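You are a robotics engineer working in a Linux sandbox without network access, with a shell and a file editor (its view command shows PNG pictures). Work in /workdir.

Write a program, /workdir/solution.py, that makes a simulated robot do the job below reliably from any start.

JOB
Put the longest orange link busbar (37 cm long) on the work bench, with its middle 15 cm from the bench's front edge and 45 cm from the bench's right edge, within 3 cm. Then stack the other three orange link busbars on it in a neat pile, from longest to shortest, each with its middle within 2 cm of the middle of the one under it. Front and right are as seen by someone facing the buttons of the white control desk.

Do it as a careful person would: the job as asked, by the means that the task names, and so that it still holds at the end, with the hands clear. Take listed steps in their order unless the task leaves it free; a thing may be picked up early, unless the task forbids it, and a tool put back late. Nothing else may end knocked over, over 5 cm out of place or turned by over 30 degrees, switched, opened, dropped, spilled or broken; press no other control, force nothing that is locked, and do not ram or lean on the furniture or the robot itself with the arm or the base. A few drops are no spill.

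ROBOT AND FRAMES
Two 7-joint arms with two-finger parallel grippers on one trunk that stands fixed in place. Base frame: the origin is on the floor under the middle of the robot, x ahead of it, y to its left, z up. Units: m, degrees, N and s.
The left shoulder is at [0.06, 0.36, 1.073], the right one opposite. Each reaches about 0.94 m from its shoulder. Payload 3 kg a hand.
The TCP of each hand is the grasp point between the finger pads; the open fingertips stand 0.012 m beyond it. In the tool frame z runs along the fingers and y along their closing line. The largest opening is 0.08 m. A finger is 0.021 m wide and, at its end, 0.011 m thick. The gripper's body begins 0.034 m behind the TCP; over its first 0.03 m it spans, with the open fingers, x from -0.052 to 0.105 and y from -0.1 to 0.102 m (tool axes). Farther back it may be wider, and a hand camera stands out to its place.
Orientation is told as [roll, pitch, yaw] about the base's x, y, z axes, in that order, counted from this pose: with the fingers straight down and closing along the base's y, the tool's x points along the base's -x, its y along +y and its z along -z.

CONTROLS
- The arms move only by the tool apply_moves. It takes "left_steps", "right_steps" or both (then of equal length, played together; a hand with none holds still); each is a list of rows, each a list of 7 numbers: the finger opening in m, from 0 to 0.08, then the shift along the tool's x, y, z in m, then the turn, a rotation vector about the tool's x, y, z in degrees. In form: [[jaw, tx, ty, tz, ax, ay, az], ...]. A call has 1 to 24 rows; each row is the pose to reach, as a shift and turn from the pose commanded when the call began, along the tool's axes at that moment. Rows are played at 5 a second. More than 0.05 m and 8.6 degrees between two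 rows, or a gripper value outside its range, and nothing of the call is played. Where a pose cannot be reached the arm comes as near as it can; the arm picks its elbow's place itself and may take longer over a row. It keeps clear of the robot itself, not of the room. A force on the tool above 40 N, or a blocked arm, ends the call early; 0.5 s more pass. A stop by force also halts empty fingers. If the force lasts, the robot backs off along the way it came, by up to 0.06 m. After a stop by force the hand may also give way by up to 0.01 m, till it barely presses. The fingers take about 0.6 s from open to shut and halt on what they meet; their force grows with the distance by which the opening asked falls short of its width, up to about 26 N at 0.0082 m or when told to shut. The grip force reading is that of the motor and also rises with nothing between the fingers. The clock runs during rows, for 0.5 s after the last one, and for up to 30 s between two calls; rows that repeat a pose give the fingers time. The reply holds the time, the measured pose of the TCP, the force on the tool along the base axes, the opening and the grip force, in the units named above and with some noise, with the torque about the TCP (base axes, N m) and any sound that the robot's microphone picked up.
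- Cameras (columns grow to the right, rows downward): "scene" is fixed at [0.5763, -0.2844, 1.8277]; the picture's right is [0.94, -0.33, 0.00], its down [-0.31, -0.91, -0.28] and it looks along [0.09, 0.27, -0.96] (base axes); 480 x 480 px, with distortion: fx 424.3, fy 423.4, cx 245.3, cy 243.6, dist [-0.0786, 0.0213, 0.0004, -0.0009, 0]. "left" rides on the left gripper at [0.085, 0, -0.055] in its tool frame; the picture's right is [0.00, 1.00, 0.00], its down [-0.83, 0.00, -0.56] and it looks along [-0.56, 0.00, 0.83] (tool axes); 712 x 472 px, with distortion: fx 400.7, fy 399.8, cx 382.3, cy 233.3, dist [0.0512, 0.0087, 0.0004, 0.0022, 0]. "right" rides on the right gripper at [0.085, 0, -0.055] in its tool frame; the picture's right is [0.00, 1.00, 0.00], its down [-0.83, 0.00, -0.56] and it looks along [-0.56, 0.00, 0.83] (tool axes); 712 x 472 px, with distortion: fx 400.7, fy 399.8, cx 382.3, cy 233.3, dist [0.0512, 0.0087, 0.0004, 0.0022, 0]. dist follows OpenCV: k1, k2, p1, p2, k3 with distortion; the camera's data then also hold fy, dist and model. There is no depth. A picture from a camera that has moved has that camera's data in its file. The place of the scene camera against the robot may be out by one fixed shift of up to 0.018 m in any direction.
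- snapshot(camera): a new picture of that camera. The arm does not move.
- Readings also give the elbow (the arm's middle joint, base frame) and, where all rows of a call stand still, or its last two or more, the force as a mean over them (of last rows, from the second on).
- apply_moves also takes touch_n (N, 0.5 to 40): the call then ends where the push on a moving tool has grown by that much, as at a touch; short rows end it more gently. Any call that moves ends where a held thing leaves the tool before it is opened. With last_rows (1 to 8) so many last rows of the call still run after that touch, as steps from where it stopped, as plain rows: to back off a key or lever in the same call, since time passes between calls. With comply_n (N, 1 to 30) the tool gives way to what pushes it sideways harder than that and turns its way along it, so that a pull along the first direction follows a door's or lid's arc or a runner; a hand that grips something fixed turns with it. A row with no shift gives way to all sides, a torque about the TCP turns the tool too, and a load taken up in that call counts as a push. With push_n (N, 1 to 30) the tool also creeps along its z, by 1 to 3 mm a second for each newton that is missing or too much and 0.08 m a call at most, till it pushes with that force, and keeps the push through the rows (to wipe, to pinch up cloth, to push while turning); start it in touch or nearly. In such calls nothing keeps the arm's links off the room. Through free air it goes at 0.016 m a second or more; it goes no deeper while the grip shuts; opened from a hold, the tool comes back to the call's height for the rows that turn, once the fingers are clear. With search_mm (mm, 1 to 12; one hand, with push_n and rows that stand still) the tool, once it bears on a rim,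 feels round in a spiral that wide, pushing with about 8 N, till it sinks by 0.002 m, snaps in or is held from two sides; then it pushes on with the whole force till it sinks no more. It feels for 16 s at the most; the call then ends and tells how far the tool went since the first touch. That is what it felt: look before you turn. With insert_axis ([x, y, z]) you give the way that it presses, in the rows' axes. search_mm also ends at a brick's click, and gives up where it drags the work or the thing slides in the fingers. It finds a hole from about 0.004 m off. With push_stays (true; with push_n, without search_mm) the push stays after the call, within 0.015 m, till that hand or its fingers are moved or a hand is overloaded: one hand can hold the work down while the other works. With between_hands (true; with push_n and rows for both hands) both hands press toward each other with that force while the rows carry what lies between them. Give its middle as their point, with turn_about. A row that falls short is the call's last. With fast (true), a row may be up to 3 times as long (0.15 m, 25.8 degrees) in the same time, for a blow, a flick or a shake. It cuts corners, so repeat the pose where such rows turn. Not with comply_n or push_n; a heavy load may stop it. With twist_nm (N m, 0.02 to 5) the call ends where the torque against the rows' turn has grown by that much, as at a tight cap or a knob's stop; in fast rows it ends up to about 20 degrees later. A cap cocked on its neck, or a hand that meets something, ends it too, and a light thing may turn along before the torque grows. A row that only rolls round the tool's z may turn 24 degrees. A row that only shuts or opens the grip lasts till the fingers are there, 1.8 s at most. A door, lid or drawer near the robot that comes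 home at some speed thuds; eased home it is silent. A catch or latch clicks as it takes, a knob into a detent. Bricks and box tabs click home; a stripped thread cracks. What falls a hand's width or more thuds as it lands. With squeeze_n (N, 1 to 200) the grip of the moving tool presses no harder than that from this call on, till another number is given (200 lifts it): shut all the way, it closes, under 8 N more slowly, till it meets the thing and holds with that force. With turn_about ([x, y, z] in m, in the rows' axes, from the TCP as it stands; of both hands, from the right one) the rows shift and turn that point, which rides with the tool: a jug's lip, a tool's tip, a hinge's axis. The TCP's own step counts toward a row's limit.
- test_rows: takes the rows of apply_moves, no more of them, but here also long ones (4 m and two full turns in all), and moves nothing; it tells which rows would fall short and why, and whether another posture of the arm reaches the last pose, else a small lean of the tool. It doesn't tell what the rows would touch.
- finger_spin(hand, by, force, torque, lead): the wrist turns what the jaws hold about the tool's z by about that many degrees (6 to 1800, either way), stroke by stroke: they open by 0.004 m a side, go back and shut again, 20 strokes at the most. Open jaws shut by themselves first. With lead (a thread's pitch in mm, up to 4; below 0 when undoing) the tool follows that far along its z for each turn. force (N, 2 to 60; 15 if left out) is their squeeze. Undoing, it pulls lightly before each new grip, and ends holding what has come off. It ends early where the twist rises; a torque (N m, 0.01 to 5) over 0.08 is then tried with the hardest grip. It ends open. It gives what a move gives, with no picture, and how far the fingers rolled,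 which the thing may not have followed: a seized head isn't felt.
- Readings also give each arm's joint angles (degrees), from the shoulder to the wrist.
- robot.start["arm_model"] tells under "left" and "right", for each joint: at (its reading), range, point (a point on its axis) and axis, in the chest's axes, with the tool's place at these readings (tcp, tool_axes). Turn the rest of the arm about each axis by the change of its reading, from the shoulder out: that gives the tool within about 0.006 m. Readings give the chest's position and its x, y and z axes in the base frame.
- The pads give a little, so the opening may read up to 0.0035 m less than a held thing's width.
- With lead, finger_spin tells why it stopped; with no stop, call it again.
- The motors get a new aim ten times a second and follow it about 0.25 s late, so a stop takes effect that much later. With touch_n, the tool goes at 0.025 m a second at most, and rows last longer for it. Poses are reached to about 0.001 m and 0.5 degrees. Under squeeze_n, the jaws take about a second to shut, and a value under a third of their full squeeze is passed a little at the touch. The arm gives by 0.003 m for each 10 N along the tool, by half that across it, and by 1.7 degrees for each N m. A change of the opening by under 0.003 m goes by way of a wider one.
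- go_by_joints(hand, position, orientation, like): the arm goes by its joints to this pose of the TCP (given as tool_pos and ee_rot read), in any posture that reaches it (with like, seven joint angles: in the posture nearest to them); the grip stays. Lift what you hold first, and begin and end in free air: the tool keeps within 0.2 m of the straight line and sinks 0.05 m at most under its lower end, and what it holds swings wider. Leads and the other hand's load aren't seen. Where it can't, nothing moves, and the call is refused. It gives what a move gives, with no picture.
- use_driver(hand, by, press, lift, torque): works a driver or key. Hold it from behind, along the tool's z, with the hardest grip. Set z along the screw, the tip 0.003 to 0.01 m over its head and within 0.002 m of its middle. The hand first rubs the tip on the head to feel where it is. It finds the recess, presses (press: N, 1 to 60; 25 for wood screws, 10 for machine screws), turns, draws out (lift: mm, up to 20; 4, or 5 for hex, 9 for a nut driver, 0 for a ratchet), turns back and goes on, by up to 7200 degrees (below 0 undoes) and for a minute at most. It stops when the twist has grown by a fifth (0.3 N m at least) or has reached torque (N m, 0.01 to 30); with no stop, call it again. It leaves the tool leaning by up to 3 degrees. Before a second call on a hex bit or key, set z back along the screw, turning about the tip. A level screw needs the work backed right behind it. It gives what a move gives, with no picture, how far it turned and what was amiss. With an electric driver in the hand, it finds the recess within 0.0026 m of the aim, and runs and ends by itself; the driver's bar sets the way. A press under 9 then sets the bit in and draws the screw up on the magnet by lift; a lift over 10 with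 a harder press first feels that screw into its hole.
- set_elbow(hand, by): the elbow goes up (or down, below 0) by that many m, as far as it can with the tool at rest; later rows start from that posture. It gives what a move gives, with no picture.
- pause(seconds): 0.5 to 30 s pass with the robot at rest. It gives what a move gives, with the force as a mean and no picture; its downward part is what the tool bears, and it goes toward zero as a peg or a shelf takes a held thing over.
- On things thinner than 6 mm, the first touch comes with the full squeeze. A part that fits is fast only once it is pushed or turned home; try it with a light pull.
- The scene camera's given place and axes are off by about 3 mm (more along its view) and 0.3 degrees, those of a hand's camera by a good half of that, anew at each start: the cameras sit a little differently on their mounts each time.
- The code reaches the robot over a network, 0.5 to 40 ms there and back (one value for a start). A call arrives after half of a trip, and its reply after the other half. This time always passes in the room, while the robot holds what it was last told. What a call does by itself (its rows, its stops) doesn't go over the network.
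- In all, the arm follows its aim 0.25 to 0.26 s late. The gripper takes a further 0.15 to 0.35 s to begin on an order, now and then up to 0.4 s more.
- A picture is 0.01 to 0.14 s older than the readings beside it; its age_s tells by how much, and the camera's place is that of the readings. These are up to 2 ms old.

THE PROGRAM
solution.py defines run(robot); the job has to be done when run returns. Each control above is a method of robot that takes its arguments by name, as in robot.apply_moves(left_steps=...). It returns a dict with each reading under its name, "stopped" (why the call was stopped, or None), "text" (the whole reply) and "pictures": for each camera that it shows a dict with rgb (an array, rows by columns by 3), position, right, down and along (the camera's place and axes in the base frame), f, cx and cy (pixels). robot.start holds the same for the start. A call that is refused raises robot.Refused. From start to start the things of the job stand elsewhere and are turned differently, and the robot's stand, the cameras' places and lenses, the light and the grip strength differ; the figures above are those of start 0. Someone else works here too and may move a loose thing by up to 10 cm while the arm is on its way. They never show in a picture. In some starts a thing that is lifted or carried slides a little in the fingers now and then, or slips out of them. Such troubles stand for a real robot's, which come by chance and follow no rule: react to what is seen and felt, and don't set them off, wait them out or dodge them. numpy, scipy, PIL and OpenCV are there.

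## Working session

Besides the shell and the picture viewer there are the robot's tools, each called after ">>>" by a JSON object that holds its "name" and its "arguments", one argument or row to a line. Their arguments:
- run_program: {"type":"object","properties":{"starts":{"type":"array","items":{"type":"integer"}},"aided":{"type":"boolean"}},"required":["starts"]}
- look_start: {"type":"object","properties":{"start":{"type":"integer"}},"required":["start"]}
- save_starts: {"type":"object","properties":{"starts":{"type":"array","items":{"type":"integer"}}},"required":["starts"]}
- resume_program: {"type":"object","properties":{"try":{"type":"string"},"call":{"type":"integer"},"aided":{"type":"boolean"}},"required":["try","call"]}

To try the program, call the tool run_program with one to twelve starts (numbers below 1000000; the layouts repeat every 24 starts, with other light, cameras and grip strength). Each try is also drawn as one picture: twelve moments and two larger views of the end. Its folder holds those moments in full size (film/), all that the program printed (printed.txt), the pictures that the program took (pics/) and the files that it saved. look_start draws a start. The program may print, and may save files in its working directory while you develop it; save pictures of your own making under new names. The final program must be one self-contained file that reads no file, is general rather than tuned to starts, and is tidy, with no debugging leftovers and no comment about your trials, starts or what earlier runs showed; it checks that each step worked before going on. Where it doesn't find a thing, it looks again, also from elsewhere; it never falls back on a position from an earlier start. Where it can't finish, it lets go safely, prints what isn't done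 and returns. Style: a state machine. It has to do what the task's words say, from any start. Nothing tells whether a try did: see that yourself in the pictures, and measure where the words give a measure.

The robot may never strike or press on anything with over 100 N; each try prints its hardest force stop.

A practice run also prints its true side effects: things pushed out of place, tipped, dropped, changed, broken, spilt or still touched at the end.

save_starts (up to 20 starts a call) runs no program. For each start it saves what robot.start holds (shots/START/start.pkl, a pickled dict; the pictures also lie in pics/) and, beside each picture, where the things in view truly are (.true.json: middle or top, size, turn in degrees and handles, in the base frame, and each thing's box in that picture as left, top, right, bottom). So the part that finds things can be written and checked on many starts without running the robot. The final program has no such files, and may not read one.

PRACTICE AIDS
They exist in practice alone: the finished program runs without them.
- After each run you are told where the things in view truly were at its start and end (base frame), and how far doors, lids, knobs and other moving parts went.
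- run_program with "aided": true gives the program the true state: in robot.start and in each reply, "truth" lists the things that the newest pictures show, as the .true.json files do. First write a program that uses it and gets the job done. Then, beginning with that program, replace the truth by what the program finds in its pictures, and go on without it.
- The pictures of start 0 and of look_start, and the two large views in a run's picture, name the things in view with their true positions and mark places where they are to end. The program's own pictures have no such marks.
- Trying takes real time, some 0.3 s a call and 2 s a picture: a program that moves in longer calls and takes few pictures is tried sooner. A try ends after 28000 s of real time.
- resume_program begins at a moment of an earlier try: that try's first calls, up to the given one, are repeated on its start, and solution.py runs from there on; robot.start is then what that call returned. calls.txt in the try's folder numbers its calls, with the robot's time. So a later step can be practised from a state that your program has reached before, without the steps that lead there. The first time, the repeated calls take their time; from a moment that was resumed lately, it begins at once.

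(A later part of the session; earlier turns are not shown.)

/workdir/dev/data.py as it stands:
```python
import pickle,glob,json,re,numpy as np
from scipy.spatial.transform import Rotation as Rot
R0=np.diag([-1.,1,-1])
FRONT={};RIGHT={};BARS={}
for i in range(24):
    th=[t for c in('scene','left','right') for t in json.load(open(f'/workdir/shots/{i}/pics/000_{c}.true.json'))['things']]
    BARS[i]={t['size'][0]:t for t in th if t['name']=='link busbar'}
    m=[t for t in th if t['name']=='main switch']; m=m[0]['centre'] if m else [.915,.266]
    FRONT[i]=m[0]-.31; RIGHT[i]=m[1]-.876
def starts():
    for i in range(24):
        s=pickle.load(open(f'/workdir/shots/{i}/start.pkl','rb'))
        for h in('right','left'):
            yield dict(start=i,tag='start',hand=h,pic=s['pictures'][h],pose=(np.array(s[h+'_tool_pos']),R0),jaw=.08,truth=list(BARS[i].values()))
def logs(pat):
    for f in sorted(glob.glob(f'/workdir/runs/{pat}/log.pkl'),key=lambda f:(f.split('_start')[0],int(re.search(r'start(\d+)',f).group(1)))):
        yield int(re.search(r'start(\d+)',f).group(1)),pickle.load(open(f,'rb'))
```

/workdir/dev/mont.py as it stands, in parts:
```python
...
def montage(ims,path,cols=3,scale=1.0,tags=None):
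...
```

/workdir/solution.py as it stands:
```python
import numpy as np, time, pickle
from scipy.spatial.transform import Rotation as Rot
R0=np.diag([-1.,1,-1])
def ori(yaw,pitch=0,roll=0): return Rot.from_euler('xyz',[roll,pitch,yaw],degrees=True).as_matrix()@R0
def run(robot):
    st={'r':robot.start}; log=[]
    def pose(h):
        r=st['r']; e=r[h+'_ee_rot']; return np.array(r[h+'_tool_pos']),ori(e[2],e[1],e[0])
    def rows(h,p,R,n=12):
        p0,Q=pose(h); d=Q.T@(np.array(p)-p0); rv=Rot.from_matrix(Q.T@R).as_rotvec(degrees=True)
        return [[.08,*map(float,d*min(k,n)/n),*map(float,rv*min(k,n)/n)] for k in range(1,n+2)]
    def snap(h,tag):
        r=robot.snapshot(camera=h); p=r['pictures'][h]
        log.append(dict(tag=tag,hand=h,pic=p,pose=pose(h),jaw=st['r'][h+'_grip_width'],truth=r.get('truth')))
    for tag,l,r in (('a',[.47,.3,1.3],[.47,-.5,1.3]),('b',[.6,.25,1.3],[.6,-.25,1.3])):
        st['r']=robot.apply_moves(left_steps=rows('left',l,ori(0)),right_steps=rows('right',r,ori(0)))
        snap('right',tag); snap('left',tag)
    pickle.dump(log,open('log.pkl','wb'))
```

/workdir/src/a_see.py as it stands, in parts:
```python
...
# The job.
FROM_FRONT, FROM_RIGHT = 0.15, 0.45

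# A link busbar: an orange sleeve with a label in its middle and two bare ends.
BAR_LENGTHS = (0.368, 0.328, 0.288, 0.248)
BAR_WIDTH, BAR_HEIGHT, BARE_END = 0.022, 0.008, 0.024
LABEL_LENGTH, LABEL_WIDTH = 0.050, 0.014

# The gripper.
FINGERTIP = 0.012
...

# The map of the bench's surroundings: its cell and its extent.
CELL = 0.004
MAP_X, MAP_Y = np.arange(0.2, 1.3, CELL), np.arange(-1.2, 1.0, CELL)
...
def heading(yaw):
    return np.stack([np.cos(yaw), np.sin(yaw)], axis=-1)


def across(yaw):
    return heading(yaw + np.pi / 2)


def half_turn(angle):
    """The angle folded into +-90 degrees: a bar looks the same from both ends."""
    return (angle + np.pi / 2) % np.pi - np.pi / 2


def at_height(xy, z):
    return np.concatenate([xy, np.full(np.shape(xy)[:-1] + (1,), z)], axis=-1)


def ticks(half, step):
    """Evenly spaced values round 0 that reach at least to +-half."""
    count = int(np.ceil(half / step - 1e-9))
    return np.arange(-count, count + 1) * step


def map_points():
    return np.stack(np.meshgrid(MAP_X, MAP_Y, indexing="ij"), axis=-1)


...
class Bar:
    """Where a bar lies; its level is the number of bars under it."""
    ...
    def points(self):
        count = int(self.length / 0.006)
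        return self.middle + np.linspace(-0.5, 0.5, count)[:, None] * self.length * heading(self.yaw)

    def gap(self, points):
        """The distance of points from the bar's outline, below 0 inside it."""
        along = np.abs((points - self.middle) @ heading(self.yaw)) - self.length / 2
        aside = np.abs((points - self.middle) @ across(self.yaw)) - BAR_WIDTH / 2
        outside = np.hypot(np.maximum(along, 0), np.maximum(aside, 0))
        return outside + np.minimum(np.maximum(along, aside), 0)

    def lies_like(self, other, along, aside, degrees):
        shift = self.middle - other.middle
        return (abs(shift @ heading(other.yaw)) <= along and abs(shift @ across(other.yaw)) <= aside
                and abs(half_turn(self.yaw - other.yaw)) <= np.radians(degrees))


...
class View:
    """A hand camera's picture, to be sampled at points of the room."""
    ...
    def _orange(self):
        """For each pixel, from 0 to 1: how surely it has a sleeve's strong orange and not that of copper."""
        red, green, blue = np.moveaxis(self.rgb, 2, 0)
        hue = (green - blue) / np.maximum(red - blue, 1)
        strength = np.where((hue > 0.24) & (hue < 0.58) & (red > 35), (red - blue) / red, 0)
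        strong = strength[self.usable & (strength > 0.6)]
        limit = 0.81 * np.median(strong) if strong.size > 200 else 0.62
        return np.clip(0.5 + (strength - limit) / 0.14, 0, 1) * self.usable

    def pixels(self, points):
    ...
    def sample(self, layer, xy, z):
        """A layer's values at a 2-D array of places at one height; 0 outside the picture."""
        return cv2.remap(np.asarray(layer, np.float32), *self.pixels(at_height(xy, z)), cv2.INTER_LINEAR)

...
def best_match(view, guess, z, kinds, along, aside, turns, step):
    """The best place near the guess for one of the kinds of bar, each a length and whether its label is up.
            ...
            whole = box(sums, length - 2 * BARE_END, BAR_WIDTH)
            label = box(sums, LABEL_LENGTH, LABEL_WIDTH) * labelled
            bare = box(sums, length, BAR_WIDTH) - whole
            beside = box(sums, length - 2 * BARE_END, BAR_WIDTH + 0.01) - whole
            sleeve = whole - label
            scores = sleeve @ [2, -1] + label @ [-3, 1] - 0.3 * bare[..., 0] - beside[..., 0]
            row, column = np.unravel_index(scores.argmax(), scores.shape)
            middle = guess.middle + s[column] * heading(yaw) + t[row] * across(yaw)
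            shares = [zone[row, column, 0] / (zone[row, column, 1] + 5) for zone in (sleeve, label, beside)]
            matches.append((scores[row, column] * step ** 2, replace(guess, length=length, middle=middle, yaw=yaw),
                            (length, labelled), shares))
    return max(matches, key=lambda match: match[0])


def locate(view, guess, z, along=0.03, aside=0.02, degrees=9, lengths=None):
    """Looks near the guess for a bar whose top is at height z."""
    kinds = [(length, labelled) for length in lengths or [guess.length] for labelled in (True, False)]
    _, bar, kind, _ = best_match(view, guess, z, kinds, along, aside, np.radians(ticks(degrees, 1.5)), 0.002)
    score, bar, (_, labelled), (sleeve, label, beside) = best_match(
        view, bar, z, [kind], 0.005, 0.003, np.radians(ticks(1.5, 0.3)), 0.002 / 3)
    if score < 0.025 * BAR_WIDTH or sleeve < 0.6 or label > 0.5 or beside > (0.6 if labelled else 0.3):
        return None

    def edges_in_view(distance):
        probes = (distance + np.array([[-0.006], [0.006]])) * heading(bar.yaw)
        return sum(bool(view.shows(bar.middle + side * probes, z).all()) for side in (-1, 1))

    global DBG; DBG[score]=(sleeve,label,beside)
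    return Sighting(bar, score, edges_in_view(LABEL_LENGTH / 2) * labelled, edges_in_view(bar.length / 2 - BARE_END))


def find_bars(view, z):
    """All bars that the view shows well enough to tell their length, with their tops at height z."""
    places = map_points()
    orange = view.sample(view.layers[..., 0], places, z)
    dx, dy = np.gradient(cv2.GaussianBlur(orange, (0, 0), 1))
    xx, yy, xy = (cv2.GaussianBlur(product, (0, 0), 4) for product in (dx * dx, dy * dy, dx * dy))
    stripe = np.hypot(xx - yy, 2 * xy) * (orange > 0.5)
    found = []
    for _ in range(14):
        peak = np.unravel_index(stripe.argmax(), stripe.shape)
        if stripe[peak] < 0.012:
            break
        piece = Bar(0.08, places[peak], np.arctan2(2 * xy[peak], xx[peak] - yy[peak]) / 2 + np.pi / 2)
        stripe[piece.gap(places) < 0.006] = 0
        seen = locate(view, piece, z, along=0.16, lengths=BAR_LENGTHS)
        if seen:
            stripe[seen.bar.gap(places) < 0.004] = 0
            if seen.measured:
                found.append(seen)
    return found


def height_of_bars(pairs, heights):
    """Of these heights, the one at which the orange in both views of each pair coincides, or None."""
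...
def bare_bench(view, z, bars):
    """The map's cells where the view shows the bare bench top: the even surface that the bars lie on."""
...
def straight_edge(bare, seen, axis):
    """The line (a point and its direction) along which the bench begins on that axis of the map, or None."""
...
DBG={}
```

```bash
cd /workdir; python3 - <<'E'
s=open('src/a_see.py').read()
s=s.replace("    global DBG; DBG[score]=(sleeve,label,beside)\n","").replace("\nDBG={}\n","")
s=s.replace("""        limit = 0.81 * np.median(strong) if strong.size > 200 else 0.62
        return np.clip(0.5 + (strength - limit) / 0.14, 0, 1) * self.usable
""","""        full = np.median(strong) if strong.size > 200 else 0.77
        near_sleeve = np.clip(0.5 + (cv2.dilate(strength, np.ones((3, 3))) / full - 0.82) / 0.16, 0, 1)
        return np.minimum(near_sleeve, np.clip(2 * strength / full - 0.6, 0, 1)) * self.usable
""")
s=s.replace("for zone in (sleeve, label, beside)]","for zone in (sleeve, label, bare, beside)]")
s=s.replace("(sleeve, label, beside) = best_match(","(sleeve, label, bare, beside) = best_match(")
s=s.replace("sleeve < 0.6 or label > 0.5 or beside > (0.6 if labelled else 0.3)","sleeve < 0.76 or label > 0.5 or bare > 0.7 or beside > (0.65 if labelled else 0.3)")
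s=s.replace("    stripe = np.hypot(xx - yy, 2 * xy) * (orange > 0.5)\n","    stripe = np.hypot(xx - yy, 2 * xy) * (orange > 0.5) * (places[..., 0] < FARTHEST)\n")
s=s.replace("            if seen.measured:\n","            if seen.measured and seen.bar.middle[0] < FARTHEST:\n")
a=s.index('# The gripper.'); b=s.index('# The map of')
s=s[:a]+'''# The robot. Its tools always point straight down; a yaw is that of the hand camera's line of sight.
HANDS = ("right", "left")
SIDE = {"right": -1, "left": 1}
SHOULDER = {hand: np.array([0.06, 0.36 * SIDE[hand]]) for hand in HANDS}
REACH, FARTHEST = 0.785, 1.05
FINGERTIP, FINGER_WIDTH, FINGER_THICKNESS = 0.012, 0.021, 0.012
FULL_OPENING = 0.08

'''+s[b:]
open('src/a_see.py','w').write(s)
E
cat > src/b_plan.py <<'E'


# ------------------------------------------------------ what is known of the bench

class Bench:
    """The bench top: its height, its front and right edge, the room on it and the bars.

    The bars are kept by length, in the order in which they came to lie, so of two
    that overlap the later one is on top.
    """

    TRIM = 0.005  # the bare top ends this far inside the bench's edges

    def __init__(self, z, front, right):
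        self.z = z
        self.leftward = front[1]
        self.inward = np.array([self.leftward[1], -self.leftward[0]])
        self.corner = ((front[0] @ self.inward - self.TRIM) * self.inward
                       + (right[0] @ self.leftward - self.TRIM) * self.leftward)
        self.goal = Bar(BAR_LENGTHS[0], self.place(FROM_FRONT, FROM_RIGHT),
                        np.arctan2(self.leftward[1], self.leftward[0]))
        self.bars = {}
        self.taken = self.inside(map_points()) > 0
        self.room_map = None

    def place(self, from_front, from_right):
        return self.corner + np.multiply.outer(from_front, self.inward) + np.multiply.outer(from_right, self.leftward)

    def inside(self, points):
        return np.minimum((points - self.corner) @ self.inward, (points - self.corner) @ self.leftward)

    def underside(self, bar):
        return self.z + bar.level * BAR_HEIGHT

    def top(self, bar):
        return self.underside(bar) + BAR_HEIGHT

    def room(self, points):
        """The distance of points from the nearest thing on the bench that is no bar, below 0 inside it."""
        cells = np.moveaxis((points - [MAP_X[0], MAP_Y[0]]) / CELL, -1, 0)
        return ndimage.map_coordinates(self.room_map, cells, order=1, mode="nearest")

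    def others(self, bar):
        return [other for other in self.bars.values() if other.length != bar.length]

    def settled(self, bar):
        """The bar with the level at which it rests if it was laid there last."""
        below = [other.level for other in self.others(bar) if other.gap(bar.middle) < 0.001]
        return replace(bar, level=1 + max(below, default=-1))

    def record(self, bar):
        """Notes that a bar has come to lie somewhere new."""
        self.bars.pop(bar.length, None)
        self.bars[bar.length] = self.settled(bar)

    def topmost(self, bar):
        """The bar that has to be lifted first to free this one: itself if nothing lies on it."""
        order = list(self.bars)
        for length in order[order.index(bar.length) + 1:]:
            if bar.gap(self.bars[length].points()).min() < BAR_WIDTH / 2 - 0.008:
                return self.topmost(self.bars[length])
        return bar

    def piled(self):
        """How many bars, from the longest on, lie where the job wants them."""
        for count, length in enumerate(BAR_LENGTHS):
            bar = self.bars.get(length)
            tolerance = PILE_TOLERANCE if count else GOAL_TOLERANCE
            if bar is None or bar.level != count or not bar.lies_like(self.target(count), *tolerance):
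                return count
        return len(BAR_LENGTHS)

    def target(self, count):
        """Where the next bar belongs when so many are piled."""
        below = self.bars[BAR_LENGTHS[count - 1]] if count else self.goal
        return replace(below, length=BAR_LENGTHS[count], level=count)

    def update_bars(self, views, sightings, last_handled):
        """Keeps the bars that are still in place or covered, notes those seen elsewhere and forgets the rest."""
        known, self.bars = self.bars, {}
        moved = []
        for bar in best_of(sightings):
            if bar.length not in known or not bar.lies_like(known[bar.length], *SURVEY_TOLERANCE):
                moved.append(bar)
        visible = {seen.bar.length for seen in sightings} - {bar.length for bar in moved}
        for bar in known.values():
            for view in views if bar.level else ():
                seen = locate(view, bar, self.top(bar), lengths=BAR_LENGTHS)
                if seen and seen.measured and seen.bar.length == bar.length and seen.bar.lies_like(bar, *SURVEY_TOLERANCE):
                    visible.add(bar.length)
        moved = [bar for bar in moved if bar.length not in visible]
        covers = moved + [known[length] for length in visible]
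        for bar in known.values():
            covered = any(other.length < bar.length and bar.gap(other.points()).min() < 0.012 for other in covers)
            if bar.length in visible or (covered and all(other.length != bar.length for other in moved)):
                self.bars[bar.length] = bar
        for bar in sorted(moved, key=lambda bar: (bar.length == last_handled, -bar.length)):
            self.record(bar)

    def update_room(self, views):
        """Maps as taken whatever the views show that is neither bare bench nor a bar."""
        places = map_points()
        bars = list(self.bars.values())
        for_views = [(bare_bench(view, self.z, bars), view.sample(view.usable, places, self.z) > 0.9) for view in views]
        bare = np.any([cells for cells, _ in for_views], axis=0)
        seen = np.any([in_view for cells, in_view in for_views if cells.any()] or [bare], axis=0)
        rim = np.min([bar.gap(places) - bar.level * BAR_HEIGHT for bar in bars], axis=0)
        unclear = np.where(seen, ~bare, self.taken) & (self.inside(places) > 0.02)
        solid = ndimage.binary_opening(unclear & (rim > 0.024), iterations=2)
        self.taken = ndimage.binary_dilation(solid, iterations=5, mask=unclear & (rim > 0))
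        self.room_map = CELL * (ndimage.distance_transform_edt(~self.taken) - ndimage.distance_transform_edt(self.taken))


def best_of(sightings):
    """One bar for each length and for each place: that of the clearest sighting."""
    bars = []
    for seen in sorted(sightings, key=lambda seen: -seen.score):
        if not any(bar.length == seen.bar.length or bar.lies_like(seen.bar, 0.03, 0.011, 4) for bar in bars):
            bars.append(seen.bar)
    return bars


# ---------------------------------------------------------------- planning

def rectangle(along, aside):
    spans = [np.linspace(low, high, int((high - low) / 0.012) + 2) for low, high in (along, aside)]
    return np.stack(np.meshgrid(*spans), axis=-1).reshape(-1, 2)


def spread(shape, middles, yaws):
    """The points of a shape for each of several places and yaws."""
    yaws = np.broadcast_to(yaws, len(middles))
    return middles[:, None] + shape[:, :1] * heading(yaws)[:, None] + shape[:, 1:] * across(yaws)[:, None]


def facing(hand, bar):
    """The bar with its yaw told so that this hand's wrist can take it."""
    return replace(bar, yaw=bar.yaw % np.pi - (np.pi if hand == "left" else 0))


# The gripper's body and its camera, from above.
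HAND_SHAPE = np.concatenate([rectangle((-0.036, 0.036), (-0.102, 0.102)), rectangle((-0.105, 0.052), (-0.03, 0.03))])


@dataclass(frozen=True)
class Grip:
    """How a hand takes a bar: this far from its middle, along its yaw, and opened this wide."""
    hand: str
    offset: float = 0.0
    opening: float = 0.04

    def tcp(self, bar):
        return bar.middle + self.offset * heading(bar.yaw)

    def fingers(self):
        one = rectangle((-FINGER_WIDTH / 2, FINGER_WIDTH / 2), (BAR_WIDTH / 2, self.opening / 2 + FINGER_THICKNESS))
        return np.concatenate([one, one * [1, -1]]) + [self.offset, 0]

    def reaches(self, middles, yaws):
        return np.linalg.norm(middles + self.offset * heading(yaws) - SHOULDER[self.hand], axis=-1) < REACH


@dataclass
class Move:
    """One bar taken from where it lies along a route of places to its end, with its underside at a height."""
    bar: Bar
    grip: Grip
    route: list
    end: Bar
    height: float


class Planner:
    """Chooses the next move. One hand lays the whole pile, so that its camera's errors cancel."""

    CENTRED = 0.02      # a grip this near the middle carries a bar level
    HAND_ROOM = 0.014   # between the gripper's body and other things
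    BAR_ROOM = 0.026    # between two bars, for a finger
    BESIDE = 0.06       # from here the carrying hand's camera sees the pile

    def __init__(self, bench, failed_grips):
        self.bench = bench
        self.failed_grips = failed_grips
        self.stacker = min(HANDS, key=lambda hand: np.linalg.norm(bench.goal.middle - SHOULDER[hand]))
        self.count = bench.piled()
        self.target = bench.target(self.count)

    def next_move(self):
        bench = self.bench
        wanted = bench.bars[self.target.length]
        in_the_way = [bar for bar in bench.others(wanted) if bar.length not in BAR_LENGTHS[:self.count]
                      and self.target.gap(bar.points()).min() < BAR_WIDTH / 2 + self.BAR_ROOM]
        if bench.topmost(wanted) is not wanted:
            return self.set_aside(bench.topmost(wanted))
        if in_the_way:
            return next(filter(None, (self.set_aside(bench.topmost(bar)) for bar in in_the_way)), None)
        move = self.stack(wanted) or self.set_aside(wanted)
        neighbours = [bar for bar in bench.others(wanted) if bar.length not in BAR_LENGTHS[:self.count]
                      and wanted.gap(bar.points()).min() < 0.05]
        return move or next(filter(None, (self.set_aside(bench.topmost(bar)) for bar in neighbours)), None)

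    def fits(self, grip, bar, middles):
        """For each of these middles of the bar: whether the grip is in reach and touches nothing else."""
        fits = grip.reaches(middles, bar.yaw)
        fits &= self.bench.room(spread(HAND_SHAPE + [grip.offset, 0], middles, bar.yaw)).min(axis=1) > self.HAND_ROOM
        fingers = spread(grip.fingers(), middles, bar.yaw)
        for other in self.bench.others(bar):
            if other.level >= bar.level:
                fits &= other.gap(fingers).min(axis=1) > 0.004 * (1 + other.level - bar.level)
        return fits

    def grips(self, bar, hand):
        """The hand's grips that fit the bar, the one nearest to its middle first."""
        bar = facing(hand, bar)
        offsets = sorted(ticks(bar.length / 2 - 0.025, 0.01), key=abs)
        for grip in (Grip(hand, offset, opening) for offset in offsets for opening in (0.04, 0.032)):
            failed = sum(np.linalg.norm(grip.tcp(bar) - spot) < 0.012 for spot in self.failed_grips)
            if failed < 2 and self.fits(grip, bar, bar.middle[None])[0]:
                yield grip

    def stack(self, bar):
        """The move that lays the bar on the pile, if one can."""
        start, end = facing(self.stacker, bar), facing(self.stacker, self.target)
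        grip = next(self.grips(bar, self.stacker), None)
        if grip is None or abs(grip.offset) > self.CENTRED + 1e-6:
            return None
        stops = [replace(end, middle=end.middle + side * self.BESIDE * across(end.yaw)) for side in (-1, 1)]
        for stop in sorted(stops, key=lambda stop: np.linalg.norm(stop.middle - start.middle)) if self.count else [end]:
            route = self.route(grip, start, stop)
            if route and self.passable(grip, [stop, end]):
                return Move(start, grip, route, end, self.carrying_height(grip, [start, *route, end]))
        return None

    def set_aside(self, bar):
        """The shortest move to a free spot, best one from which the bar can be laid on the pile."""
        bench = self.bench
        from_front, from_right = np.meshgrid(np.arange(0.05, 0.36, 0.01), np.arange(0.15, 1.1, 0.02))
        spots = bench.place(from_front.ravel(), from_right.ravel())
        options = []
        for yaw in (bench.goal.yaw, bar.yaw):
            laid = replace(bar, yaw=yaw, level=0)
            middles = spots[self.free(laid, spots) & (np.linalg.norm(spots - bar.middle, axis=1) > 0.025)]
            ready = {hand: self.fits(Grip(hand), facing(hand, laid), middles)
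                     & (np.linalg.norm(middles - SHOULDER[hand], axis=1) < REACH - 0.025) for hand in HANDS}
            costs = (np.linalg.norm(middles - bar.middle, axis=1) + 0.5 * np.linalg.norm(middles - bench.goal.middle, axis=1)
                     + 0.2 * abs(half_turn(yaw - bench.goal.yaw)) + 3 * np.maximum(0.07 - bench.inside(middles), 0)
                     + np.where(ready[self.stacker], 0, 1))
            for hand in HANDS:
                grip = next(self.grips(bar, hand), None)
                if grip:
                    end = facing(hand, laid)
                    usable = (ready["left"] | ready["right"]) & self.fits(grip, end, middles)
                    options += [(costs[i] + 3 * abs(grip.offset), grip, replace(end, middle=middles[i]))
                                for i in np.flatnonzero(usable)]
        for _, grip, end in sorted(options, key=lambda option: option[0])[:300:5]:
            start = facing(grip.hand, bar)
            route = self.route(grip, start, end)
            if route:
                return Move(start, grip, route, end, self.carrying_height(grip, [start, *route]))
        return None

    def free(self, bar, middles):
        """For each of these middles: whether the bar would lie well on the bench, clear of all else."""
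        line = spread(rectangle((-bar.length / 2, bar.length / 2), (0, 0)), middles, bar.yaw)
        free = (self.bench.inside(line).min(axis=1) > 0.03) & (self.bench.room(line).min(axis=1) > 0.03)
        for other in self.bench.others(bar):
            free &= other.gap(line).min(axis=1) > BAR_WIDTH / 2 + self.BAR_ROOM + 0.005
        return free & (self.bench.goal.gap(line).min(axis=1) > BAR_WIDTH / 2 + self.BAR_ROOM + 0.018)

    def route(self, grip, start, end):
        """The places to pass: straight to the end, or else by way of one nearby."""
        shifts = sorted(rectangle((-0.12, 0.06), (-0.12, 0.12))[::3], key=np.linalg.norm)
        for route in [[end]] + [[replace(start, middle=start.middle + shift), end] for shift in shifts]:
            if self.passable(grip, [start, *route]):
                return route
        return None

    def passable(self, grip, places):
        middles, yaws = sweep(places)
        if not grip.reaches(middles, yaws).all() or self.bench.inside(middles).min() < 0:
            return False
        half = places[0].length / 2
        for shape, wanted in ((rectangle((-half, half), (-BAR_WIDTH / 2, BAR_WIDTH / 2)), 0.01),
                              (HAND_SHAPE + [grip.offset, 0], self.HAND_ROOM)):
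            room = self.bench.room(spread(shape, middles, yaws)).min(axis=1)
            if room.min() < min(wanted, room[0]) - 0.002:
                return False
        return True

    def carrying_height(self, grip, places):
        """As low as clears the bars on the way, so that a bar that slips does not fall far."""
        bar = places[0]
        swept = spread(np.concatenate([rectangle((-bar.length / 2, bar.length / 2), (0, 0)), grip.fingers()]), *sweep(places))
        tops = [self.bench.top(other) for other in self.bench.others(bar) if other.gap(swept).min() < 0.025]
        return max(tops + [self.bench.underside(bar)]) + 0.016


def sweep(places):
    """Middles and yaws, closely spaced, on the straight ways between the places."""
    poses = []
    for start, end in zip(places, places[1:]):
        count = int(np.linalg.norm(end.middle - start.middle) / 0.015 + abs(end.yaw - start.yaw) / 0.08) + 2
        poses.append(np.linspace([*start.middle, start.yaw], [*end.middle, end.yaw], count))
    poses = np.concatenate(poses)
    return poses[:, :2], poses[:, 2]
E
cat > src/c_act.py <<'E'


# ------------------------------------------------------------------ moving

def tool_axes(roll, pitch, yaw):
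    return Rotation.from_euler("xyz", [roll, pitch, yaw]).as_matrix() @ np.diag([-1.0, 1.0, -1.0])


class Arms:
    """Moves the hands in the base frame and keeps the newest readings."""

    def __init__(self, robot):
        self.robot = robot
        self.reading = robot.start
        self.opening = {hand: FULL_OPENING for hand in HANDS}
        self.camera_error = {hand: 0.0 for hand in HANDS}  # along the fingers' closing line

    def tcp(self, hand):
        return np.array(self.reading[f"{hand}_tool_pos"], float)

    def angles(self, hand):
        """Roll, pitch and yaw; the yaw is told within the turn that the wrist allows."""
        roll, pitch, yaw = np.radians(self.reading[f"{hand}_ee_rot"])
        centre = -SIDE[hand] * np.pi / 2
        return np.array([roll, pitch, centre + (yaw - centre + np.pi) % (2 * np.pi) - np.pi])

    def yaw(self, hand):
        return self.angles(hand)[2]

    def width(self, hand):
        return self.reading[f"{hand}_grip_width"]

    def holds(self, hand):
        return self.opening[hand] == 0 and 0.006 < self.width(hand) < BAR_WIDTH + 0.004

    def move(self, goals, step=0.04, **options):
        """Takes each named hand straight to a position and a yaw. Tells whether all got there."""
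        while True:
            ways = {hand: np.array([*position, 0, 0, yaw]) - [*self.tcp(hand), *self.angles(hand)]
                    for hand, (position, yaw) in goals.items()}
            turn = min(4 * step, 0.13)
            count = int(max(max(np.linalg.norm(way[:3]) / step, abs(way[5]) / turn) for way in ways.values())) + 1
            shares = np.arange(1, min(count, 22) + 1) / count
            rows = {f"{hand}_steps": [self._row(hand, way * share) for share in [*shares, shares[-1]]]
                    for hand, way in ways.items()}
            self.reading = self.robot.apply_moves(**rows, **options)
            if self.reading["stopped"] or not all(
                    np.linalg.norm(self.tcp(hand) - goals[hand][0] + way[:3] * (1 - shares[-1])) < 0.006
                    for hand, way in ways.items()):
                return False
            if count == len(shares):
                return True

    def _row(self, hand, change):
        now = tool_axes(*self.angles(hand))
        turn = Rotation.from_matrix(now.T @ tool_axes(*(self.angles(hand) + change[3:]))).as_rotvec(degrees=True)
        return [self.opening[hand], *map(float, now.T @ change[:3]), *map(float, turn)]

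    def go(self, hand, xy, z, yaw, step=0.04, **options):
        return self.move({hand: (at_height(xy, z), yaw)}, step, **options)

    def rise(self, hand, z, step=0.02):
        return self.go(hand, self.tcp(hand)[:2], max(z, self.tcp(hand)[2]), self.yaw(hand), step)

    def feel_down(self, hand, xy, z, yaw):
        """Sinks slowly towards z. Tells whether the hand, or what it holds, came to rest on something."""
        self.go(hand, xy, z, yaw, step=0.0018, touch_n=4)
        return bool(self.reading["stopped"])

    def set_opening(self, hand, opening):
        self.opening[hand] = opening
        self.reading = self.robot.apply_moves(**{f"{hand}_steps": [[opening, 0, 0, 0, 0, 0, 0]] * 5})

    def look(self, hand):
        picture = dict(self.robot.snapshot(camera=hand)["pictures"][hand])
        for key in ("position", "right", "down", "along"):
            picture[key] = np.asarray(picture[key], float)
        axes = tool_axes(*self.angles(hand))
        picture["position"] = picture["position"] - self.camera_error[hand] * axes[:, 1]
        return View(picture, self.tcp(hand), axes, self.width(hand))


# ------------------------------------------------------- the state machine

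class State(Enum):
    FIND_BENCH = auto()
    SURVEY = auto()
    PLAN = auto()
    APPROACH = auto()
    GRIP = auto()
    CARRY = auto()
    CHECK_PILE = auto()
    SET_DOWN = auto()
    RELEASE = auto()
    WITHDRAW = auto()
    FINISH = auto()
    DONE = auto()


class Job:
    """Each state is the method of its name, which does one step, checks it and returns the next state."""

    MOST_SURVEYS = 40
    HOVER = 0.13  # the TCP's height over the bench for a look at one bar

    def __init__(self, robot):
        self.arms = Arms(robot)
        self.bench = None
        self.move = None
        self.surveys = 0
        self.fruitless_plans = 0
        self.failed_grips = []
        self.hang = 0.0  # from the TCP down to the held bar's underside
        self.trouble = "the tries ran out"

    def run(self):
        state = State.FIND_BENCH
        while state is not State.DONE:
            try:
                state = getattr(self, state.name.lower())()
            except self.arms.robot.Refused as refusal:
                print(f"The robot refused a call in {state.name}: {refusal}")
                self.trouble = "the robot refused a call"
                state = {State.FIND_BENCH: State.FINISH, State.WITHDRAW: State.FINISH,
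                         State.FINISH: State.DONE}.get(state, State.WITHDRAW if self.move else State.FINISH)
        self.report()

    def look_from(self, right, left, z):
        """Both hand cameras' views ahead from these places."""
        self.arms.opening = {hand: FULL_OPENING for hand in HANDS}
        self.arms.move({"right": (at_height(right, z), 0.0), "left": (at_height(left, z), 0.0)})
        return [self.arms.look(hand) for hand in HANDS]

    def find_bench(self):
        """Finds the bench's height from two views of the bars, and then its front and right edge."""
        views = []
        for shift in np.array([(0, 0), (-0.1, -0.15), (0.06, 0.12), (-0.05, -0.3)]):
            near = self.look_from(shift + (0.45, -0.5), shift + (0.45, 0.3), 1.3)
            far = self.look_from(shift + (0.57, -0.3), shift + (0.57, 0.22), 1.3)
            views += near + far
            bars_at = height_of_bars(list(zip(views[0::4] + views[1::4], views[2::4] + views[3::4])),
                                     np.arange(0.7, 1.0, 0.004))
            if bars_at is None:
                continue
            z = bars_at - BAR_HEIGHT / 2
            bars = best_of([seen for view in views for seen in find_bars(view, z + BAR_HEIGHT)])
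            edges = bench_edges(views, z, bars) if bars else None
            if edges:
                self.bench = Bench(z, *edges)
                for bar in bars:
                    self.bench.record(bar)
                self.bench.update_room(views)
                return State.SURVEY
        self.trouble = "the bench's edges or the bars were not found"
        return State.FINISH

    def survey(self):
        """Looks over the bench, from further places too while a bar is missing."""
        bench = self.bench
        self.surveys += 1
        known, views, sightings = bench.bars, [], []
        lookouts = [(0.0, 0.37, 0.87), (0.08, 0.22, 0.68), (0.04, 0.55, 1.05)]
        first = self.fruitless_plans % len(lookouts)
        for from_front, right, left in lookouts[first:] + lookouts[:first]:
            new = self.look_from(bench.place(from_front, right), bench.place(from_front, left), bench.z + 0.42)
            views += new
            sightings += [seen for view in new for seen in find_bars(view, bench.z + BAR_HEIGHT)]
            bench.bars = known
            bench.update_bars(views, sightings, self.move and self.move.bar.length)
            if len(bench.bars) == len(BAR_LENGTHS):
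                break
        if bench.bars:
            bench.update_room(views)
        return State.PLAN

    def plan(self):
        count = self.bench.piled()
        if count == len(BAR_LENGTHS) or self.surveys > self.MOST_SURVEYS:
            return State.FINISH
        found = BAR_LENGTHS[count] in self.bench.bars
        self.move = Planner(self.bench, self.failed_grips).next_move() if found else None
        if self.move:
            self.fruitless_plans = 0
            return State.APPROACH
        self.fruitless_plans += 1
        if self.fruitless_plans < 3:
            return State.SURVEY
        self.trouble = "no safe way to move the next bar was found" if found else "the next bar was not found"
        return State.FINISH

    def approach(self):
        """Comes down over the bar in two stages, and at each makes sure that it still lies there."""
        arms, bench, move = self.arms, self.bench, self.move
        grip, hand = move.grip, move.grip.hand
        idle = HANDS[1 - HANDS.index(hand)]
        arms.opening[hand] = grip.opening
        goals = {hand: (at_height(grip.tcp(move.bar), bench.z + self.HOVER), move.bar.yaw),
                 idle: (at_height(SHOULDER[idle] + (0.34, 0.14 * SIDE[idle]), bench.z + 0.4), 0.0)}
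        for tolerance in ((0.025, 0.022, 6), (0.012, 0.007, 3)):
            if not arms.move(goals):
                return self.grip_failed("the hand did not get over the bar")
            seen = locate(arms.look(hand), move.bar, bench.top(move.bar), along=0.12, aside=0.025)
            if not (seen and seen.centred and seen.bar.lies_like(move.bar, *tolerance)):
                print("The bar is not where it was seen before; looking again.")
                return State.WITHDRAW
            move.bar = bench.bars[seen.bar.length] = bench.settled(seen.bar)
            goals = {hand: (at_height(grip.tcp(move.bar), bench.top(move.bar) + 0.04), move.bar.yaw)}
        return State.GRIP

    def grip(self):
        """Feels for the bench beside the bar, or stops at the bar under it, and shuts the fingers just above."""
        arms, bench, move = self.arms, self.bench, self.move
        bar, hand, spot = move.bar, move.grip.hand, move.grip.tcp(move.bar)
        flush = bench.underside(bar) + FINGERTIP
        if not arms.go(hand, spot, flush + BAR_HEIGHT + 0.006, bar.yaw, step=0.008):
            return self.grip_failed("the hand was stopped above the bar")
        touched = arms.feel_down(hand, spot, flush - (0.012 if bar.level == 0 else -0.001), bar.yaw)
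        error = arms.tcp(hand)[2] - flush
        if bar.level == 0 and touched and (error < 0.003 or (error < 0.0065 and not bench.felt)):
            bench.z, bench.felt, flush = bench.z + error, True, flush + error
        elif error > 0.003 or bar.level == 0:
            return self.grip_failed("the fingers did not come down beside the bar")
        arms.go(hand, spot, flush + 0.001, bar.yaw)
        arms.set_opening(hand, 0.0)
        if not arms.holds(hand):
            return self.grip_failed("the fingers did not close on the bar")
        self.hang = arms.tcp(hand)[2] - bench.underside(bar)
        return State.CARRY

    def grip_failed(self, why):
        print(f"No grip: {why}.")
        self.failed_grips.append(self.move.grip.tcp(self.move.bar))
        return State.WITHDRAW

    def carry(self):
        arms, move = self.arms, self.move
        hand, z = move.grip.hand, move.height + self.hang
        arrived = arms.rise(hand, z, step=0.006)
        if arrived and arms.holds(hand):
            self.check_hold(arms.look(hand))
        for place in move.route:
            arrived = arrived and arms.holds(hand) and arms.go(hand, move.grip.tcp(place), z, place.yaw, step=0.02)
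        if not (arrived and arms.holds(hand)):
            return self.carry_failed()
        return State.CHECK_PILE if move.end.level else State.SET_DOWN

    def carry_failed(self):
        if self.arms.holds(self.move.grip.hand):
            print("The hand was stopped on its way; setting the bar down there.")
        else:
            print("The bar slipped out of the fingers.")
            self.bench.record(self.held_bar())
        return State.WITHDRAW

    def held_bar(self):
        hand = self.move.grip.hand
        yaw = self.arms.yaw(hand)
        return replace(self.move.bar, middle=self.arms.tcp(hand)[:2] - self.move.grip.offset * heading(yaw), yaw=yaw)

    def bar_at_fingers(self, view):
        """The bar between the fingers as the view shows it, or None."""
        top = self.arms.tcp(self.move.grip.hand)[2] - self.hang + BAR_HEIGHT
        seen = locate(view, self.held_bar(), top, along=0.08, aside=0.008, degrees=3)
        return seen.bar if seen and seen.centred else None

    def check_hold(self, view):
        """Measures where along the bar the fingers hold it. They centre it, so what shows aside is the camera's error."""
        arms, move = self.arms, self.move
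        hand, bar = move.grip.hand, self.bar_at_fingers(view)
        if bar:
            from_middle = arms.tcp(hand)[:2] - bar.middle
            move.grip = replace(move.grip, offset=from_middle @ heading(bar.yaw))
            arms.camera_error[hand] = np.clip(arms.camera_error[hand] - from_middle @ across(bar.yaw), -0.005, 0.005)

    def check_pile(self):
        """Looks at the pile from beside it, and aims at where its top bar lies now."""
        arms, bench, move = self.arms, self.bench, self.move
        hand, below = move.grip.hand, bench.bars[BAR_LENGTHS[move.end.level - 1]]
        seen = locate(arms.look(hand), below, bench.top(below), along=0.08, aside=0.02)
        if seen and seen.centred and not seen.bar.lies_like(below, 0.007, 0.004, 2):
            bench.bars[below.length] = seen.bar
        if not seen or bench.piled() < move.end.level:
            print("The pile is not as it was left; putting the bar back.")
            move.end = replace(move.bar, middle=move.bar.middle)
            for place in move.route[-2::-1]:
                arms.go(hand, move.grip.tcp(place), move.height + self.hang, place.yaw, step=0.02)
        else:
            move.end = facing(hand, bench.target(move.end.level))
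        return State.SET_DOWN

    def set_down(self):
        """Goes over the move's end, allows for any slide in the fingers, and sinks till the bar rests."""
        arms, bench, move = self.arms, self.bench, self.move
        hand, end = move.grip.hand, move.end
        rest = bench.underside(end) + self.hang
        if not (arms.go(hand, move.grip.tcp(end), move.height + self.hang, end.yaw, step=0.02) and arms.holds(hand)):
            return self.carry_failed()
        self.check_hold(arms.look(hand))
        if not (arms.go(hand, move.grip.tcp(end), rest + 0.008, end.yaw, step=0.006) and arms.holds(hand)):
            return self.carry_failed()
        rested = arms.feel_down(hand, move.grip.tcp(end), rest - 0.008, end.yaw)
        if not arms.holds(hand):
            return self.carry_failed()
        return State.RELEASE if rested else State.WITHDRAW

    def release(self):
        """Opens the fingers and measures where the bar has come to lie."""
        arms, hand = self.arms, self.move.grip.hand
        arms.set_opening(hand, self.move.grip.opening - 0.002)
        self.bench.record(self.bar_at_fingers(arms.look(hand)) or self.held_bar())
        return State.WITHDRAW

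    def withdraw(self):
        """Sets down whatever is still held, right where it is, and lifts the hand straight up."""
        arms, hand = self.arms, self.move.grip.hand
        if arms.holds(hand):
            arms.feel_down(hand, arms.tcp(hand)[:2], self.bench.z + FINGERTIP - 0.005, arms.yaw(hand))
            self.bench.record(self.held_bar())
        if arms.opening[hand] == 0 and arms.width(hand) > 0.006:
            arms.set_opening(hand, arms.width(hand) + 0.012)
        arms.rise(hand, self.bench.z + self.HOVER)
        return State.SURVEY if self.surveys <= self.MOST_SURVEYS else State.FINISH

    def finish(self):
        """Takes both hands up and back from the bench."""
        self.arms.move({hand: (at_height(SHOULDER[hand] + (0.36, 0), 1.25), 0.0) for hand in HANDS})
        return State.DONE

    def report(self):
        count = self.bench.piled() if self.bench else 0
        if count == len(BAR_LENGTHS):
            print("Done: the four busbars are piled at the spot, from longest to shortest.")
        else:
            missing = ", ".join(f"{length * 100:.0f} cm" for length in BAR_LENGTHS[count:])
            print(f"Not done: {self.trouble}. Busbars that are not in their place: {missing}.")


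def run(robot):
    Job(robot).run()
E
python3 - <<'E'
s=open('/workdir/src/a_see.py').read()
s=s.replace('''FROM_FRONT, FROM_RIGHT = 0.15, 0.45
''','''FROM_FRONT, FROM_RIGHT = 0.15, 0.45

# How far a bar may lie from a place and still count as there: along it, across it and in degrees.
GOAL_TOLERANCE = (0.012, 0.012, 15)
PILE_TOLERANCE = (0.008, 0.004, 2.5)
SURVEY_TOLERANCE = (0.018, 0.016, 4)
''')
s+='''

def bench_edges(views, z, bars):
    """The bench's front and right edge, or None. Stretches that a bar lies along are left out."""
    places = map_points()
    bare = np.any([bare_bench(view, z, bars) for view in views], axis=0)
    seen = np.any([view.sample(view.usable, places, z) > 0.9 for view in views], axis=0)
    seen &= np.min([bar.gap(places) for bar in bars], axis=0) > 0.012
    front, right = straight_edge(bare, seen, 0), straight_edge(bare, seen, 1)
    return (front, right) if front and right and abs(front[1] @ right[1]) < 0.05 else None
'''
open('/workdir/src/a_see.py','w').write(s)
s=open('/workdir/src/b_plan.py').read()
s=s.replace("        self.z = z\n","        self.z = z\n        self.felt = False  # whether a touch has confirmed z\n")
open('/workdir/src/b_plan.py','w').write(s)
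E
cat > dev/footer.py <<'E'


# ---- development logging
import pickle as _pickle, time as _time, traceback as _tb
_LOG = []
def _fmt(b): return f"{b.length}:({b.middle[0]:.4f},{b.middle[1]:.4f},{np.degrees(b.yaw):.1f},L{b.level})"
def run(robot):
    job = Job(robot); cur = {'s': ''}
    def truth(r): return [(t['size'][0], t['centre'], t['yaw'], t['tilt']) for t in r.get('truth') or [] if t['name'] == 'link busbar']
    class Proxy:
        start = robot.start; Refused = robot.Refused
        def __getattr__(self, n): return getattr(robot, n)
        def snapshot(self, camera):
            r = robot.snapshot(camera=camera); p = dict(r['pictures'][camera]); a = job.arms
            p['rgb'] = cv2.imencode('.png', p['rgb'])[1]
            _LOG.append(dict(tag=cur['s'], hand=camera, pic=p, pose=(a.tcp(camera), tool_axes(*a.angles(camera))), jaw=a.width(camera), truth=r.get('truth'), t=a.reading['time_s']))
            print('      snap', len(_LOG) - 1, camera, truth(r) or '')
            return r
        def apply_moves(self, **k):
            r = robot.apply_moves(**k)
            for h in HANDS:
                if h + '_steps' in k and (r['stopped'] or job.arms.opening[h] == 0 or 'touch_n' in k):
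                    print('      ', r['time_s'], h, r[h + '_tool_pos'], r[h + '_ee_rot'], 'F', r[h + '_ft_force'], 'M', r[h + '_moment'], 'w', r[h + '_grip_width'], r[h + '_grip_force'], (r['stopped'] or '')[:110])
            for line in r['text'].split('\n'):
                if not line.startswith(('left', 'right', 'time_s', 'chest', 'stopped in row')): print('       TEXT', line[:200])
            return r
    job.arms.robot = Proxy()
    def wrap(name):
        f = getattr(job, name)
        def g():
            cur['s'] = name; t = _time.process_time(); s = f()
            print(f"[{job.arms.reading['time_s']}] {name} -> {s.name} cpu {_time.process_time() - t:.1f}")
            b, m = job.bench, job.move
            if name == 'find_bench' and b: print('   BENCH', round(b.z, 4), b.corner.round(4), _fmt(b.goal))
            if name in ('survey', 'release'): print('   BARS', *map(_fmt, b.bars.values()), 'piled', b.piled())
            if name == 'plan' and s is State.APPROACH: print('   MOVE', m.grip.hand, round(m.grip.offset, 3), m.grip.opening, _fmt(m.bar), '->', *map(_fmt, m.route), '=>', _fmt(m.end), round(m.height, 3))
            if name == 'approach': print('   AT', _fmt(m.bar))
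            if name in ('carry', 'set_down'): print('   HOLD', round(m.grip.offset, 4), 'cam', round(job.arms.camera_error[m.grip.hand], 4), 'hang', round(job.hang, 4), 'z', round(b.z, 4))
            return s
        setattr(job, name, g)
    for s in State:
        if s is not State.DONE: wrap(s.name.lower())
    try: job.run()
    except Exception: print(_tb.format_exc())
    _pickle.dump(_LOG, open('log.pkl', 'wb'))
E
cat > dev/build.sh <<'E'
#!/bin/bash
cd /workdir; cat src/a_see.py src/b_plan.py src/c_act.py > dev/core.py
if [ "$1" = final ]; then cp dev/core.py solution.py; else cat dev/core.py dev/footer.py > solution.py; fi
python3 -c "import ast;ast.parse(open('/workdir/solution.py').read())"
E
chmod +x dev/build.sh; dev/build.sh
cat > dev/t7.py <<'E'
import sys,time;sys.path[:0]=['dev']
from data import *; from mont import montage
from core import *
def V(e): return View(e['pic'],*e['pose'],e['jaw'])
def fmt(b): return f"({b.middle[0]:.3f},{b.middle[1]:.3f},{np.degrees(b.yaw):.0f})"
ims=[];tags=[]
for i,l in logs('005_*'):
    vs=[V(e) for e in l]; S=[s for v in vs for s in find_bars(v,.868)]
    bad=[(s.bar.length,fmt(s.bar)) for s in S if np.hypot(*(s.bar.middle-BARS[i][s.bar.length]['centre'][:2]))>.015]
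    bars=best_of(S); ed=bench_edges(vs,.86,bars); b=Bench(.86,*ed)
    for x in bars: b.record(x)
    b.update_room(vs); out=[];t0=time.time()
    im=np.dstack([b.taken*120]*3).astype('u1'); im[b.inside(map_points())<0]=(0,0,70)
    for x in bars: im[x.gap(map_points())<0]=(255,120,0)
    while b.piled()<4 and len(out)<12:
        m=Planner(b,[]).next_move()
        if not m: out.append('NONE'); break
        out.append(f"{m.bar.length*1000:.0f}{m.grip.hand[0]}{m.grip.offset:+.2f}"+('*' if len(m.route)>1 else '')+('' if m.end.lies_like(b.goal,.002,.002,1) else fmt(m.end))); b.record(m.end)
        im[np.abs(m.end.gap(map_points()))<.002]=(0,255,0)
    print(i,(b.corner-[FRONT[i],RIGHT[i]]).round(4),bad,*out,round(time.time()-t0,1)); ims.append(im[60:220,120:450][::-1,::-1]); tags.append(i)
montage(ims,'dev/m.png',4,1,tags)
E
python3 dev/t7.py
```

```text
0 [0.0042 0.0001] [] NONE 0.2
3 [ 0.001 -0.003] [] 328r+0.00(0.776,-0.123,90) 368r+0.00 328r+0.00 288r-0.02 248l+0.00(0.635,0.117,-90) 248r+0.00 0.3
5 [ 0.0042 -0.0074] [] 328r+0.00*(0.778,-0.187,90) 368r+0.00 328r+0.00 288l+0.00(0.637,0.133,-90) 288r+0.00 248l+0.04(0.637,0.133,-90) 248r+0.00 0.6Traceback (most recent call last):
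  File "/workdir/dev/t7.py", line 10, in <module>
    bars=best_of(S); ed=bench_edges(vs,.86,bars); b=Bench(.86,*ed)
                                                    ~~~~~^^^^^^^^^
TypeError: Value after * must be an iterable, not NoneType
```

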